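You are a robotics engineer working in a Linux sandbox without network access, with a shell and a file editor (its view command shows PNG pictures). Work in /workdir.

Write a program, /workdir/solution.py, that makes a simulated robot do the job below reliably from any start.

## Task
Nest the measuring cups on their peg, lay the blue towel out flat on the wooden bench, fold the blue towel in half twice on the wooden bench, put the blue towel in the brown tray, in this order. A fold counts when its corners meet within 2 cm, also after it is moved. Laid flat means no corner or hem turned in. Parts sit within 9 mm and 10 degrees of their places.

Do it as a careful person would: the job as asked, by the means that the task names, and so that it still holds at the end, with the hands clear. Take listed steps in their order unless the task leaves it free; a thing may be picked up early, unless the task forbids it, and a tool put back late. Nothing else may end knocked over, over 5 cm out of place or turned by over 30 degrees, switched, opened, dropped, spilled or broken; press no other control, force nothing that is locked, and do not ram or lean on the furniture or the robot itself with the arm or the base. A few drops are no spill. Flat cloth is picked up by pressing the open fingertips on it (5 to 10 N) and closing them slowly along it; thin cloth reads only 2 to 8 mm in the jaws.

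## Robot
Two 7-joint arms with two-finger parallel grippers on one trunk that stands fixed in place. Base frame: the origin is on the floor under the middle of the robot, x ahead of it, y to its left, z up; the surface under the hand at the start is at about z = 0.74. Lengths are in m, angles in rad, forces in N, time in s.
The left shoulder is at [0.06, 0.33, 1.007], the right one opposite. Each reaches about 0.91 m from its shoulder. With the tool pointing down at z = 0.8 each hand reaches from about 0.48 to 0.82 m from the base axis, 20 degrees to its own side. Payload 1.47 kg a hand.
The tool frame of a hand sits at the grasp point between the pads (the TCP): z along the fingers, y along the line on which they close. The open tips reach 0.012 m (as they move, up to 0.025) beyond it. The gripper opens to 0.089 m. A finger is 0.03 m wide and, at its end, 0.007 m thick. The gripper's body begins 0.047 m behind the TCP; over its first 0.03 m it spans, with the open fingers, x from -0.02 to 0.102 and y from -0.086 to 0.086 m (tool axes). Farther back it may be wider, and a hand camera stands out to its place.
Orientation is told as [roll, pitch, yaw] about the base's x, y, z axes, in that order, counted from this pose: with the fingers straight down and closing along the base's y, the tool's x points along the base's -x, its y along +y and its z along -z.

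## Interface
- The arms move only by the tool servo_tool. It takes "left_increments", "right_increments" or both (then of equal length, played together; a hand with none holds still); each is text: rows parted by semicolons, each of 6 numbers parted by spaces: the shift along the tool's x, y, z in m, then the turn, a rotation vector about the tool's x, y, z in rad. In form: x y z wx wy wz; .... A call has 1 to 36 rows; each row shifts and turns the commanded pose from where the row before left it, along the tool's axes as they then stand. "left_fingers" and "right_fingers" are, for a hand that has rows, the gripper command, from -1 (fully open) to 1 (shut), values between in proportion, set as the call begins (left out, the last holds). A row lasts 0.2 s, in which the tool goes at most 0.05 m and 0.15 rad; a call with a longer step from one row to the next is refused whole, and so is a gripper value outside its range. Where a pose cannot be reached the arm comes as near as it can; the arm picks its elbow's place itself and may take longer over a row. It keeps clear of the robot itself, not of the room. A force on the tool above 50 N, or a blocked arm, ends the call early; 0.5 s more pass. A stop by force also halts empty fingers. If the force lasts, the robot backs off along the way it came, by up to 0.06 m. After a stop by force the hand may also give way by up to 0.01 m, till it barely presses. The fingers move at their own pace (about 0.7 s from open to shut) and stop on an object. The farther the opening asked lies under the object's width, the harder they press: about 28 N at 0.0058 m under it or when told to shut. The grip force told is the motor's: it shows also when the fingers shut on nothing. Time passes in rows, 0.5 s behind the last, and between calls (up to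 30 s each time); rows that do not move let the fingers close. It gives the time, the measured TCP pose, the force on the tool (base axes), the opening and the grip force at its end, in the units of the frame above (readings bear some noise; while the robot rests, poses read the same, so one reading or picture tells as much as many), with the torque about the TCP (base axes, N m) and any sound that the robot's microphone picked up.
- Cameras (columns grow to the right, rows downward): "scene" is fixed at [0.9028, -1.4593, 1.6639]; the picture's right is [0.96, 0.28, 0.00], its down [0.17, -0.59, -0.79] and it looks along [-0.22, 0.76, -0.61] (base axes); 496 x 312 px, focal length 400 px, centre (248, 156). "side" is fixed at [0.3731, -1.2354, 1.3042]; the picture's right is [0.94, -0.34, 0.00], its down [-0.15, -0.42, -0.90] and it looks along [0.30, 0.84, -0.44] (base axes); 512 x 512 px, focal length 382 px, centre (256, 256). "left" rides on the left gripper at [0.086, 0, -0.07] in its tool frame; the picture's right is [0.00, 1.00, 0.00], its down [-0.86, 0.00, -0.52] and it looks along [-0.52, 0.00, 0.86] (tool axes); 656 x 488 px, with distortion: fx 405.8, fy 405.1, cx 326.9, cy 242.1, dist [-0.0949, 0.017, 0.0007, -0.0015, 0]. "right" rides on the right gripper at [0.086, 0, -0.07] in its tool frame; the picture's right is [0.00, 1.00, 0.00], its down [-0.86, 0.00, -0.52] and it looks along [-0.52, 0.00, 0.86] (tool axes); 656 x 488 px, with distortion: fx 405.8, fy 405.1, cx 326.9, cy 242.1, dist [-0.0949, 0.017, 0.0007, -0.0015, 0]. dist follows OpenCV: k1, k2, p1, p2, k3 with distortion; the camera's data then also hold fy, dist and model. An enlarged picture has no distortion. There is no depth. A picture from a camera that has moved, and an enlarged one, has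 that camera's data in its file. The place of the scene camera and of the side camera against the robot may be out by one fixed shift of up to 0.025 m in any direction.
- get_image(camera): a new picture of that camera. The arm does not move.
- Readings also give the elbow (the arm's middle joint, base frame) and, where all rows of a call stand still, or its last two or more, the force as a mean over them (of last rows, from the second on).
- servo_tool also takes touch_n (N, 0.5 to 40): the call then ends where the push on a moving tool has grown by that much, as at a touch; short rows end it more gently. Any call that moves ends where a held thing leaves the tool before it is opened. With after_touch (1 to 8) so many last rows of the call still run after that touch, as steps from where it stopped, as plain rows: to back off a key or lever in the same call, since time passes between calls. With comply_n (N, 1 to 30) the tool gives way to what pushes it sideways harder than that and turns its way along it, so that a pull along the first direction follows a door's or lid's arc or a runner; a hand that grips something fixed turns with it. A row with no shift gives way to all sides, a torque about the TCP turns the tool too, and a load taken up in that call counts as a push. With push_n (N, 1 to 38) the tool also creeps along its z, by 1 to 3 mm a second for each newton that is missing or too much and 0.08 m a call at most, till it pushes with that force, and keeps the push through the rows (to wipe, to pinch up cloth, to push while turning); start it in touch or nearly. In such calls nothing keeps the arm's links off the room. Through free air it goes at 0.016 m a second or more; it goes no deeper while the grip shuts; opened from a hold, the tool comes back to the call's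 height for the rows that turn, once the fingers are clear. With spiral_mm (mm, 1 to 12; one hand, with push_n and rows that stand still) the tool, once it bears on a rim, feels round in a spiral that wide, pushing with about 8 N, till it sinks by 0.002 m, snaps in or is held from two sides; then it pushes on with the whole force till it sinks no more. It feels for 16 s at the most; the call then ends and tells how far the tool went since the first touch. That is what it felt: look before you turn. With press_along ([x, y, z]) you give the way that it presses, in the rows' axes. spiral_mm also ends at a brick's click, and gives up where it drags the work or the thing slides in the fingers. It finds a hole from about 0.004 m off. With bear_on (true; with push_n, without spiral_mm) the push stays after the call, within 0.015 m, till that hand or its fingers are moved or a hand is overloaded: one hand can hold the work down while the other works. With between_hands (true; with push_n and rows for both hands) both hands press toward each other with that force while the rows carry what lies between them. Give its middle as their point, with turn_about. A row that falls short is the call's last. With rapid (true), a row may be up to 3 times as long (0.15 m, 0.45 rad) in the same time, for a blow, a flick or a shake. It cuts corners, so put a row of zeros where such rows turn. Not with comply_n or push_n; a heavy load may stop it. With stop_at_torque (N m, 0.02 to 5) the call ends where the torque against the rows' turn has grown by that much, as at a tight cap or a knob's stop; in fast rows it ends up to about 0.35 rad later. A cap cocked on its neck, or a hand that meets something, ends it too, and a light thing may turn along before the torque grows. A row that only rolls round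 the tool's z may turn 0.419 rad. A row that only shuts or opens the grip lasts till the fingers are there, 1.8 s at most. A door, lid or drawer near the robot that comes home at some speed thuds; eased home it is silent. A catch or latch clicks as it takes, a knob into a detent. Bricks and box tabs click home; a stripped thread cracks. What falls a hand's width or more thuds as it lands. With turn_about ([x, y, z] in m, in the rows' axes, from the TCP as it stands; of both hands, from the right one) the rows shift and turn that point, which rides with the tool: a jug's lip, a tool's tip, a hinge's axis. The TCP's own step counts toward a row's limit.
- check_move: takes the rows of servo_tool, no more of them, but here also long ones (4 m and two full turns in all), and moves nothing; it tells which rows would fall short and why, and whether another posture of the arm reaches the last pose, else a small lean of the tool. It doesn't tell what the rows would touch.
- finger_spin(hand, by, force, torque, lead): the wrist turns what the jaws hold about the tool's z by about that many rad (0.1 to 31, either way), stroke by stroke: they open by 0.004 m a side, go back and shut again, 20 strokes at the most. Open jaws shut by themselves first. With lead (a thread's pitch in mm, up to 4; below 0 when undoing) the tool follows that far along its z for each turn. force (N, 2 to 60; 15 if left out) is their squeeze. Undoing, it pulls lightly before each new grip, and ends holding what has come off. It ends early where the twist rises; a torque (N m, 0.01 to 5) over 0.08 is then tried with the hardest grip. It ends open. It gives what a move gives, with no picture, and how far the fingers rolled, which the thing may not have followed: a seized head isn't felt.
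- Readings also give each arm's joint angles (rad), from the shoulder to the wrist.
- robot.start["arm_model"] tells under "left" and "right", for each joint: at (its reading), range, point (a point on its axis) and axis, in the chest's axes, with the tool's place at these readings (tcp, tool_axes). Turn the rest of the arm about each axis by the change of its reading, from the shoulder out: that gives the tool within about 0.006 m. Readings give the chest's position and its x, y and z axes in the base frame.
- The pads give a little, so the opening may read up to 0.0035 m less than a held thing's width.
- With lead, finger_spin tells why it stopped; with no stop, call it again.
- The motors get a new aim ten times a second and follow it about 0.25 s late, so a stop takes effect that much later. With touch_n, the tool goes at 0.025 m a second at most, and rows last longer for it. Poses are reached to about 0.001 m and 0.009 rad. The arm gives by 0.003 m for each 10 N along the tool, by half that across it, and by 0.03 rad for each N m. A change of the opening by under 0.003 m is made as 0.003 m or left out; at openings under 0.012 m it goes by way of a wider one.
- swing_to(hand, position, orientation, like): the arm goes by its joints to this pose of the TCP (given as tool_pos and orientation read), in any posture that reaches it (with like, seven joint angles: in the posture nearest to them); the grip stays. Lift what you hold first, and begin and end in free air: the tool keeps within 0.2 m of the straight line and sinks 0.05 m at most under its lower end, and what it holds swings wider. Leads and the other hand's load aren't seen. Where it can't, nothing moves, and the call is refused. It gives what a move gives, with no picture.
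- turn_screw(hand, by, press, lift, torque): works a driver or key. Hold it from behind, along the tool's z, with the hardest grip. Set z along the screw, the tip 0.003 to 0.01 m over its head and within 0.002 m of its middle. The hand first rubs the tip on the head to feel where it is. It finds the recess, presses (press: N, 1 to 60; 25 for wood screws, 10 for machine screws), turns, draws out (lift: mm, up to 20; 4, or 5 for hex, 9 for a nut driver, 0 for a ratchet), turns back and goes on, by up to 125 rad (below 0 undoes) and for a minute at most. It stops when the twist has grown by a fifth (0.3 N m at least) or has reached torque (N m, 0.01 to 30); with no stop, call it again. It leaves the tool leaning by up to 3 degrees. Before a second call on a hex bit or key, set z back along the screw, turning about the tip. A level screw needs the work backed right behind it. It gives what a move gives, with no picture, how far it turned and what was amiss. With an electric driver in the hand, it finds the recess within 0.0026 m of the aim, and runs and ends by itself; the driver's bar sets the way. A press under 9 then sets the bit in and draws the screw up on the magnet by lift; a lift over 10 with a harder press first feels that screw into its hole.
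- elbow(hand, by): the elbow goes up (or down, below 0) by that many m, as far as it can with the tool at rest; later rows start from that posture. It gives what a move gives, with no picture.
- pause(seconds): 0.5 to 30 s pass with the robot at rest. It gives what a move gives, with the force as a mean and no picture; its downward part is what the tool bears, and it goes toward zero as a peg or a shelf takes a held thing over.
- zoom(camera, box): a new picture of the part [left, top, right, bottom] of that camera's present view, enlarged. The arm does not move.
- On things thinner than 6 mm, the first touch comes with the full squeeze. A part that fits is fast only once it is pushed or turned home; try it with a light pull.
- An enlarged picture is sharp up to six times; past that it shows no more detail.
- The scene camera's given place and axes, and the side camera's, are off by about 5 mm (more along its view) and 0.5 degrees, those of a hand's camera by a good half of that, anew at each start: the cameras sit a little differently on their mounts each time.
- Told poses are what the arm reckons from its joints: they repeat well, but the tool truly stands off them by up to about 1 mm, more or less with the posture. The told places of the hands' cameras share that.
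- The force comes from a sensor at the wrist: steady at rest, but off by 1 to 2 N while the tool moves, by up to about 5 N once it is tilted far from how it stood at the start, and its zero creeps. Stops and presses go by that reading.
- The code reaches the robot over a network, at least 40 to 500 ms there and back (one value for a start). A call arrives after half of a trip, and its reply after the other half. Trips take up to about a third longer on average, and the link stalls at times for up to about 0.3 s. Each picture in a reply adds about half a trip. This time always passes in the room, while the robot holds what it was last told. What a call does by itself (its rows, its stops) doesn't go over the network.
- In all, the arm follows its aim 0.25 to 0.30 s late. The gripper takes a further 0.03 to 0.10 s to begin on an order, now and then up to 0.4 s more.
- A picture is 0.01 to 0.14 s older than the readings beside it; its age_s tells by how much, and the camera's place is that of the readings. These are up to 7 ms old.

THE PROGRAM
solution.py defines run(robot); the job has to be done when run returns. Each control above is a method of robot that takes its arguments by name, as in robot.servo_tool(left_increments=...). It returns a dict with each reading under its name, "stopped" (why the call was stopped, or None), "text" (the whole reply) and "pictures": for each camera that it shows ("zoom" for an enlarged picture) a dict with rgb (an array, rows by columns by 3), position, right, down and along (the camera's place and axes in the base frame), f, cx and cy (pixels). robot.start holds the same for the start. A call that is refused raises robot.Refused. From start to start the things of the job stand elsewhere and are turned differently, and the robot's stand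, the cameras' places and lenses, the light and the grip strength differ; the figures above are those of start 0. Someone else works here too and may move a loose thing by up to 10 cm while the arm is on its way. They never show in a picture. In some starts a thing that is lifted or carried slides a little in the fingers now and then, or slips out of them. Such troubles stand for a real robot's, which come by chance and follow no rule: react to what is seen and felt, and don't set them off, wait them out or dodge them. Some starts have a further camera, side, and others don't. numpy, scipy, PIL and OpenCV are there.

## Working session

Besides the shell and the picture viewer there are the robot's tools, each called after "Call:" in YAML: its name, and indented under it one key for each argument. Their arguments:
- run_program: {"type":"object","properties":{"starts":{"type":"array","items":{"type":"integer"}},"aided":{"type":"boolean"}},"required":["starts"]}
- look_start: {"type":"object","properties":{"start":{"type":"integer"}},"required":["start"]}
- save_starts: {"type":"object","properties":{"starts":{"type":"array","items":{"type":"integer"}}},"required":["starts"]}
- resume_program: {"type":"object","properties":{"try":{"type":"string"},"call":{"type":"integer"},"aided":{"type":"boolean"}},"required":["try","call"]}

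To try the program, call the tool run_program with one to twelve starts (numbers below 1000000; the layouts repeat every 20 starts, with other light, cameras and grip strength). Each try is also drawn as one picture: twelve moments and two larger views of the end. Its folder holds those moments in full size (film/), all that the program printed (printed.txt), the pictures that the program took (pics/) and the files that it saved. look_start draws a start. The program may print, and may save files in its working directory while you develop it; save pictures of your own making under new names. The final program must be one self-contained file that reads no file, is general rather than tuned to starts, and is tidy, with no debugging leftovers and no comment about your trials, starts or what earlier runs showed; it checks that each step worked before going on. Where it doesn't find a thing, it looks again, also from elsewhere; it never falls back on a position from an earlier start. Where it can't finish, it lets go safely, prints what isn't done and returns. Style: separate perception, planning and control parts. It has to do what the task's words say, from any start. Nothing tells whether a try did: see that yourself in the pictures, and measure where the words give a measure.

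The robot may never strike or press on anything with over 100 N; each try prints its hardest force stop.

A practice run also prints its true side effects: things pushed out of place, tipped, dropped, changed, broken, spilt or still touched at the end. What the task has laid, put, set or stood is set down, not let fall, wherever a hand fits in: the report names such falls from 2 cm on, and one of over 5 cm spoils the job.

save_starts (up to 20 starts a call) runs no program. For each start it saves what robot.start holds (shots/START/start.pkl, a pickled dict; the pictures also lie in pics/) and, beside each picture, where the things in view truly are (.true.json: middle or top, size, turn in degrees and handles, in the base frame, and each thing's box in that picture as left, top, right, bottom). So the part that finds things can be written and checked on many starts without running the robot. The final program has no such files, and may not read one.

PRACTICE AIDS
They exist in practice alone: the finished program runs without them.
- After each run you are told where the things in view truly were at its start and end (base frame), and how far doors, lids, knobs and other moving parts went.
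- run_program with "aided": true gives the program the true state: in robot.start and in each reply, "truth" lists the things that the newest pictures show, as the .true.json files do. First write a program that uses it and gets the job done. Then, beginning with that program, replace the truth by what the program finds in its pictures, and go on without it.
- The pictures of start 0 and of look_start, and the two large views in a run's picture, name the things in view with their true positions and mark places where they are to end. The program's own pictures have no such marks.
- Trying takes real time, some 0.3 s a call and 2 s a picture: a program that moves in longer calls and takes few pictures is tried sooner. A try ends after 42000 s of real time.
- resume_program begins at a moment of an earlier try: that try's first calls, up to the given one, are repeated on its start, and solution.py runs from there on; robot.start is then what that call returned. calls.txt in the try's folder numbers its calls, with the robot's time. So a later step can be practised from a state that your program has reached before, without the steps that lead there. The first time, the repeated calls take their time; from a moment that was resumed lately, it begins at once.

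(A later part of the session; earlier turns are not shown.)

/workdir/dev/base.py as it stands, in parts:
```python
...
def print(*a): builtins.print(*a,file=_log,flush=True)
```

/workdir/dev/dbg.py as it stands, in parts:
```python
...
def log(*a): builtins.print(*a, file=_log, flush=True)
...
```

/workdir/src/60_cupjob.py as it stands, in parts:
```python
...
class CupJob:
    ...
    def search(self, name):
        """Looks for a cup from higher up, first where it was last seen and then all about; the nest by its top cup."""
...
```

```bash
cd /workdir; for d in 019_start5 021_start5 026_start5; do echo == $d; grep PARAMS runs/$d/log.txt | cut -c1-300;  grep -B4 'PINCH True' runs/$d/log.txt | sed -e 's/q\[[^]]*\]//g' | cut -c1-230 | grep -v '^--' | tail -n +$([ $d = 026_start5 ] && echo 1 || echo 6) | head -5; done; for s in 1 5; do echo == 030 $s; grep -A6 'ACTION fold' runs/030_start$s/log.txt | sed -e 's/q\[[^]]*\]//g' | cut -c1-230 | tail -5; done; cat dev/queue.json | cut -c1-900
```

```text
== 019_start5
#22 t=451.4 w=3 servo[5]  l [ 0.429 -0.081  0.765] [ 0. -0. -0.] F[-0.1  0.4  0.1] op0.0757/0  | r [ 0.618 -0.08   0.766] [0.   0.   3.14] F[-0.1  0.7  0.6] op0.0757/0   
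#23 t=453.6 w=12 servo[4] push_n=10 left_fin=-0.69 right_fi=-0.69 l [ 0.43  -0.083  0.759] [-0. -0. -0.] F[-0.6  1.3  9.9] op0.0751/4  | r [ 0.619 -0.08   0.759] [0.   0.   3.14] F[-2.4  0.   9.4] op0.0760/3   
#24 t=457.4 w=30 servo[4] push_n=10 left_fin=1.0 right_fi=1.0 l [ 0.431 -0.083  0.767] [-0.   -0.01  0.  ] F[ 1.2  0.5 10.2] op0.0041/23  | r [ 0.62  -0.081  0.767] [-0.    0.01  3.13] F[-1.4 -2.2 10.2] op0.0041/22   
#25 t=458.4 w=8 servo[1]  l [ 0.429 -0.081  0.78 ] [0. 0. 0.] F[-0.1  0.1 -0.2] op0.0041/23  | r [ 0.618 -0.08   0.781] [-0.    0.    3.13] F[-0.4  0.6  0.7] op0.0041/23   
  PINCH True {'left': 0.0041, 'right': 0.0041}
== 021_start5
PARAMS {}
#23 t=441.1 w=3 servo[5]  l [ 0.403 -0.042  0.766] [ 0.  -0.   2.8] F[0.1 0.6 0.1] op0.0748/0  | r [ 0.573 -0.102  0.767] [0.  0.  2.8] F[-0.2  0.6  0.6] op0.0748/0   
#24 t=442.5 w=5 servo[4] push_n=10 left_fin=-0.69 right_fi=-0.69 l [ 0.404 -0.043  0.759] [0.  0.  2.8] F[-1.6  1.2  9.9] op0.0763/4  | r [ 0.574 -0.101  0.759] [0.   0.01 2.8 ] F[-3.5  0.5  9.6] op0.0763/3   
#25 t=446.2 w=24 servo[4] push_n=10 left_fin=1.0 right_fi=1.0 l [ 0.406 -0.044  0.767] [0.   0.01 2.8 ] F[ 1.8 -1.1  9.9] op0.0113/22  | r [ 0.575 -0.102  0.767] [-0.    0.01  2.8 ] F[-2.2 -1.2  9.7] op0.0041/23   
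#26 t=447.1 w=5 servo[1]  l [ 0.403 -0.041  0.78 ] [-0.    0.    2.79] F[-0.3  0.1 -0.3] op0.0107/21  | r [ 0.573 -0.102  0.781] [-0.   0.   2.8] F[-0.3  0.9  0.2] op0.0041/23   
  PINCH True {'left': 0.0107, 'right': 0.0041}
== 026_start5
PARAMS {'do': [2, 3]}
#7 t=453.2 w=2 servo[5]  l [ 0.427 -0.082  0.773] [ 0.   -0.   -3.12] F[-0.4  0.5  0.1] op0.0484/0  | r [ 0.62  -0.077  0.773] [ 0.    0.   -3.12] F[-0.5  0.7  0.8] op0.0484/0   
#8 t=454.6 w=7 servo[4] push_n=7 left_fin=-0.08 right_fi=-0.08 l [ 0.427 -0.082  0.765] [ 0.    0.   -3.12] F[-2.   0.5  7.3] op0.0487/1  | r [ 0.621 -0.076  0.766] [ 0.    0.   -3.12] F[-2.  -0.1  7.2] op0.0487/1   
#9 t=457.2 w=13 servo[4] push_n=7 left_fin=1.0 right_fi=1.0 l [ 0.429 -0.083  0.767] [ 0.    0.   -3.11] F[0.1 0.7 6.2] op0.0052/15  | r [ 0.621 -0.075  0.77 ] [-0.    0.01 -3.11] F[-1.8  1.4  8.4] op0.0096/22   
#10 t=458.7 w=8 servo[1]  l [ 0.427 -0.081  0.783] [ 0.   -0.   -3.12] F[0.3 0.4 0.2] op0.0052/15  | r [ 0.619 -0.076  0.784] [ 0.    0.   -3.12] F[-0.5  0.5  0.9] op0.0052/23   
  PINCH True {'left': 0.0052, 'right': 0.0052}
== 030 1
#266 t=575.4 w=2 servo[12] left_fin=-0.13 l [ 0.575 -0.046  0.873] [-0.    0.   -2.93] F[0.6 0.4 0.6] op0.0502/0   
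#267 t=577.1 w=2 servo[5]  l [ 0.577 -0.045  0.771] [-0.    0.   -2.93] F[0.7 0.2 0.5] op0.0502/0  | r [ 0.39  -0.085  0.771] [ 0.    0.   -2.93] F[-0.1  0.1 -0.2] op0.0502/0   
#268 t=578.7 w=6 servo[4] push_n=7 left_fin=-0.13 right_fi=-0.13 l [ 0.577 -0.045  0.765] [ 0.    0.   -2.93] F[-1.2  1.8  7.4] op0.0505/2  | r [ 0.391 -0.084  0.765] [-0.    0.   -2.93] F[-1.9 -1.4 10.4] op0.0505/2   
#269 t=585.0 w=41 servo[4] push_n=7 left_fin=1.0 right_fi=1.0 l [ 0.578 -0.045  0.767] [ 0.    0.   -2.93] F[-0.1  1.8  7.3] op0.0042/3  | r [ 0.392 -0.083  0.768] [-0.    0.   -2.94] F[0.8 0.2 6.9] op0.0087/23   
#270 t=586.5 w=10 servo[1]  l [ 0.576 -0.044  0.782] [ 0.   -0.   -2.94] F[0.2 0.4 0.3] op0.0023/24  | r [ 0.39  -0.084  0.784] [ 0.   -0.   -2.94] F[ 0.1  0.  -0.1] op0.0027/10   
== 030 5
#362 t=735.7 w=3 servo[12] left_fin=-0.13 l [ 0.577 -0.056  0.876] [ 0.    0.   -2.83] F[-0.1  0.   0.1] op0.0499/0   
#363 t=738.0 w=5 servo[5]  l [ 0.577 -0.057  0.772] [ 0.    0.   -2.83] F[-0.4  0.6 -0.2] op0.0499/0  | r [ 0.394 -0.114  0.773] [ 0.    0.   -2.84] F[-0.6  0.7  0.7] op0.0499/0   
#364 t=739.4 w=5 servo[4] push_n=7 left_fin=-0.13 right_fi=-0.13 l [ 0.579 -0.058  0.765] [ 0.    0.   -2.83] F[-2.   1.7  7. ] op0.0505/1  | r [ 0.396 -0.113  0.765] [ 0.    0.   -2.83] F[-2.   0.3  6.1] op0.0505/1   
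#365 t=745.6 w=32 servo[4] push_n=7 left_fin=1.0 right_fi=1.0 l [ 0.578 -0.058  0.768] [ 0.01  0.   -2.83] F[-0.2  0.8  7. ] op0.0061/4  | r [ 0.396 -0.113  0.767] [-0.    0.01 -2.83] F[-0.6  1.3  5.5] op0.0023/23   
#366 t=746.5 w=4 servo[1]  l [ 0.577 -0.056  0.781] [ 0.    0.   -2.83] F[-0.3  0.1 -0.4] op0.0055/3  | r [ 0.395 -0.113  0.784] [ 0.    0.   -2.83] F[-0.4  1.   0.3] op0.0023/23   
{"default": {"do": [1, 2, 3], "inset": 0.02, "op1": 0.05, "push1": 7, "lean1": 0.35, "op2": 0.048, "push2": 7, "lean2": 0.35, "bias2": 0, "steps": 1, "back": 0.09, "pull": 0.005, "low": 0.014, "speed": 0.1, "open": 0.04, "edge": [0, 1], "op3": 0.045, "in3": -0.015, "push3": 5, "ang": 0.4, "spread": 0, "tilt": 0.22, "via": [0.03, 0.016, 0], "follow": 1}, "22": {"trials": [{"op": 0.075, "push": 20, "via": [0.055, 0.035]}, {"op": 0.075, "push": 5, "via": [0.055, 0.035]}, {"op": 0.075, "push": 10}], "drags": [[5, -0.025], [15, -0.025]]}, "23": {"trials": [{"op": 0.075, "push": 6, "via": [0.06, 0.045, 0.03, 0.015], "hang": 1}]}, "24": {"trials": [{"op": 0.038, "push": 7, "via": [0.028, 0.018], "seed": 1}, {"op": 0.06, "push": 7, "via": [0.04, 0.02, 0], "hang": 1}]}, "25": {"trials": [{"op": 0.052, "push": 7, "via": [0.04, 0.028, 0.015, 0], "hang": 1}]}, "26": {"do": [2, 3]}, "27": {"do": [3],
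```

```bash
cd /workdir; cat > tmp/k.py <<'E'
import re,ast,numpy as np,sys
np.set_printoptions(linewidth=200)
for d in sys.argv[1:]:
    print('==',d); K=None; call=''
    for l in open(f'runs/{d}/log.txt'):
        if l.startswith('#'): call=l.split()[0]
        m=re.search(r'\[\[0\.\d+, -?0\.\d+, [01]\.\d+\](, \[[^]]*\]){3}\]',l)
        if m and (l.startswith('LOOK') or 'TOWEL' in l):
            K=np.array(ast.literal_eval(m.group(0)))
            if np.linalg.norm(K[0]-K[1])<0.08: print(call,l.split()[0],np.round((K-K.mean(0)*[1,1,0]-[0,0,.741])*1000).astype(int).tolist())
E
python3 tmp/k.py 019_start5 021_start5 026_start5 030_start5 030_start1; ls runs/026_start5/pics runs/019_start5/pics | tr '\n' ' '; cat shots/0/pics/*scene.true.json | python3 -c "
import json,sys
for t in json.load(sys.stdin):
    if 'towel' in t['name']: print(t)"
```

```text
== 019_start5
#9 TOWEL [[-11, 165, 53], [9, 165, 57], [7, -170, 58], [-5, -160, 51]]
#11 TOWEL [[-3, 167, 7], [4, 164, 6], [-5, -169, 15], [3, -161, 1]]
#17 LOOK [[-3, 166, 7], [4, 164, 6], [-5, -168, 16], [3, -161, 1]]
#18 TOWEL [[-3, 166, 7], [4, 164, 6], [-5, -168, 16], [3, -161, 1]]
#28 TOWEL [[-18, 15, 39], [2, 5, 71], [10, -17, 69], [7, -4, 69]]
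#31 TOWEL [[-17, 19, 6], [3, 10, 0], [11, -17, 0], [5, -12, 1]]
#40 LOOK [[-18, 18, 7], [-1, 12, 0], [12, -18, 0], [6, -12, 0]]
#41 TOWEL [[-18, 18, 7], [-1, 12, 0], [12, -18, 0], [6, -12, 0]]
== 021_start5
#12 TOWEL [[60, 158, 60], [62, 145, 45], [-55, -167, 52], [-67, -136, 42]]
#14 TOWEL [[60, 162, 9], [62, 140, 1], [-68, -155, 23], [-54, -148, 7]]
#20 LOOK [[60, 161, 10], [62, 141, 1], [-68, -154, 23], [-54, -147, 7]]
#21 TOWEL [[60, 161, 10], [62, 141, 1], [-68, -154, 23], [-54, -147, 7]]
#30 TOWEL [[-16, 24, 26], [16, 17, 76], [-7, -40, 51], [6, -3, 65]]
#32 TOWEL [[-27, 5, 0], [18, 22, 2], [10, -24, 13], [-1, -3, 0]]
#38 LOOK [[-26, 5, 0], [18, 21, 2], [9, -24, 14], [0, -3, 0]]
#39 TOWEL [[-26, 5, 0], [18, 21, 2], [9, -24, 14], [0, -3, 0]]
#45 TOWEL [[-31, -4, 0], [20, 23, 0], [11, -17, 7], [-1, -4, 0]]
#48 TOWEL [[-9, -11, 71], [-28, 55, 79], [27, -30, 85], [10, -15, 87]]
#51 TOWEL [[-8, -18, 6], [-42, 34, 6], [32, -14, 18], [16, -4, 6]]
#57 LOOK [[-9, -18, 6], [-43, 36, 6], [35, -12, 15], [16, -4, 6]]
#58 TOWEL [[-9, -18, 6], [-43, 36, 6], [35, -12, 15], [16, -4, 6]]
== 026_start5
#2 LOOK [[-3, 166, 7], [4, 164, 6], [-5, -168, 16], [3, -161, 1]]
#3 TOWEL [[-3, 166, 7], [4, 164, 6], [-5, -168, 16], [3, -161, 1]]
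#14 TOWEL [[4, 10, 25], [5, 5, 34], [-8, -15, 27], [-2, 1, 23]]
#16 TOWEL [[-1, -2, 0], [11, 11, 0], [-4, -6, 14], [-4, -5, 0]]
#22 LOOK [[-1, -2, 0], [11, 11, 0], [-4, -6, 14], [-4, -5, 0]]
#23 TOWEL [[-1, -2, 0], [11, 11, 0], [-4, -6, 14], [-4, -5, 0]]
#29 TOWEL [[-3, -7, 0], [9, 7, 1], [2, 8, 18], [-7, -9, 0]]
== 030_start5
#29 LOOK [[30, -4, 0], [-12, 48, 9], [14, 58, 3], [-31, -101, 1]]
#350 TOWEL [[46, -162, 23], [61, -139, 30], [-47, 166, 25], [-61, 136, 34]]
#352 TOWEL [[54, -159, 1], [43, -143, 17], [-46, 168, 0], [-52, 134, 0]]
#360 LOOK [[54, -159, 1], [44, -143, 16], [-45, 168, 1], [-52, 134, 0]]
#370 TOWEL [[3, 2, 25], [11, -14, 50], [-4, 17, 28], [-9, -6, 35]]
#372 TOWEL [[3, 12, 0], [9, -27, 0], [-5, 12, 32], [-8, 4, 12]]
#380 LOOK [[3, 12, 0], [9, -27, 0], [-4, 12, 32], [-8, 4, 12]]
#389 TOWEL [[4, 5, 13], [7, -7, 15], [-3, 4, 40], [-10, -1, 15]]
#395 LOOK [[4, 5, 13], [7, -7, 15], [-3, 4, 40], [-10, -1, 15]]
== 030_start1
#254 TOWEL [[-36, 161, 22], [-21, 152, 32], [37, -158, 23], [21, -154, 28]]
#256 TOWEL [[-33, 164, 0], [-29, 152, 1], [36, -159, 15], [25, -157, 8]]
#264 LOOK [[-33, 164, 0], [-28, 152, 1], [36, -159, 15], [26, -157, 8]]
#274 TOWEL [[5, 28, 0], [32, 59, 37], [47, 27, 29], [-84, -115, 4]]
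#276 TOWEL [[-24, 61, 0], [42, 23, 0], [62, 12, 13], [-79, -96, 0]]
#284 LOOK [[-24, 61, 0], [42, 23, 0], [62, 13, 14], [-79, -96, 0]]
#295 LOOK [[-24, 59, 0], [40, 23, 0], [60, 16, 15], [-78, -99, 0]]
runs/019_start5/pics: 250_scene.json 250_scene.png 259_side.json 259_side.png 261_scene.json 261_scene.png 267_right.json 267_right.png 268_scene.json 268_scene.png 278_side.json 278_side.png 279_right.json 279_right.png 282_scene.json 282_scene.png 291_right.json 291_right.png 292_scene.json 292_scene.png 299_scene.json 299_scene.png 301_scene.json 301_scene.png 305_right.json 305_right.png 307_right.json 307_right.png 308_scene.json 308_scene.png  runs/026_start5/pics: 271_right.json 271_right.png 272_scene.json 272_scene.png 283_side.json 283_side.png 286_side.json 286_side.png 292_right.json 292_right.png 293_scene.json 293_scene.png 299_side.json 299_side.png 302_side.json 302_side.png 303_right.json 303_right.png 307_side.json 307_side.png 313_right.json 313_right.png 314_scene.json 314_scene.png Traceback (most recent call last):
  File "<string>", line 4, in <module>
    if 'towel' in t['name']: print(t)
                  ~^^^^^^^^
TypeError: string indices must be integers, not 'str'
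```

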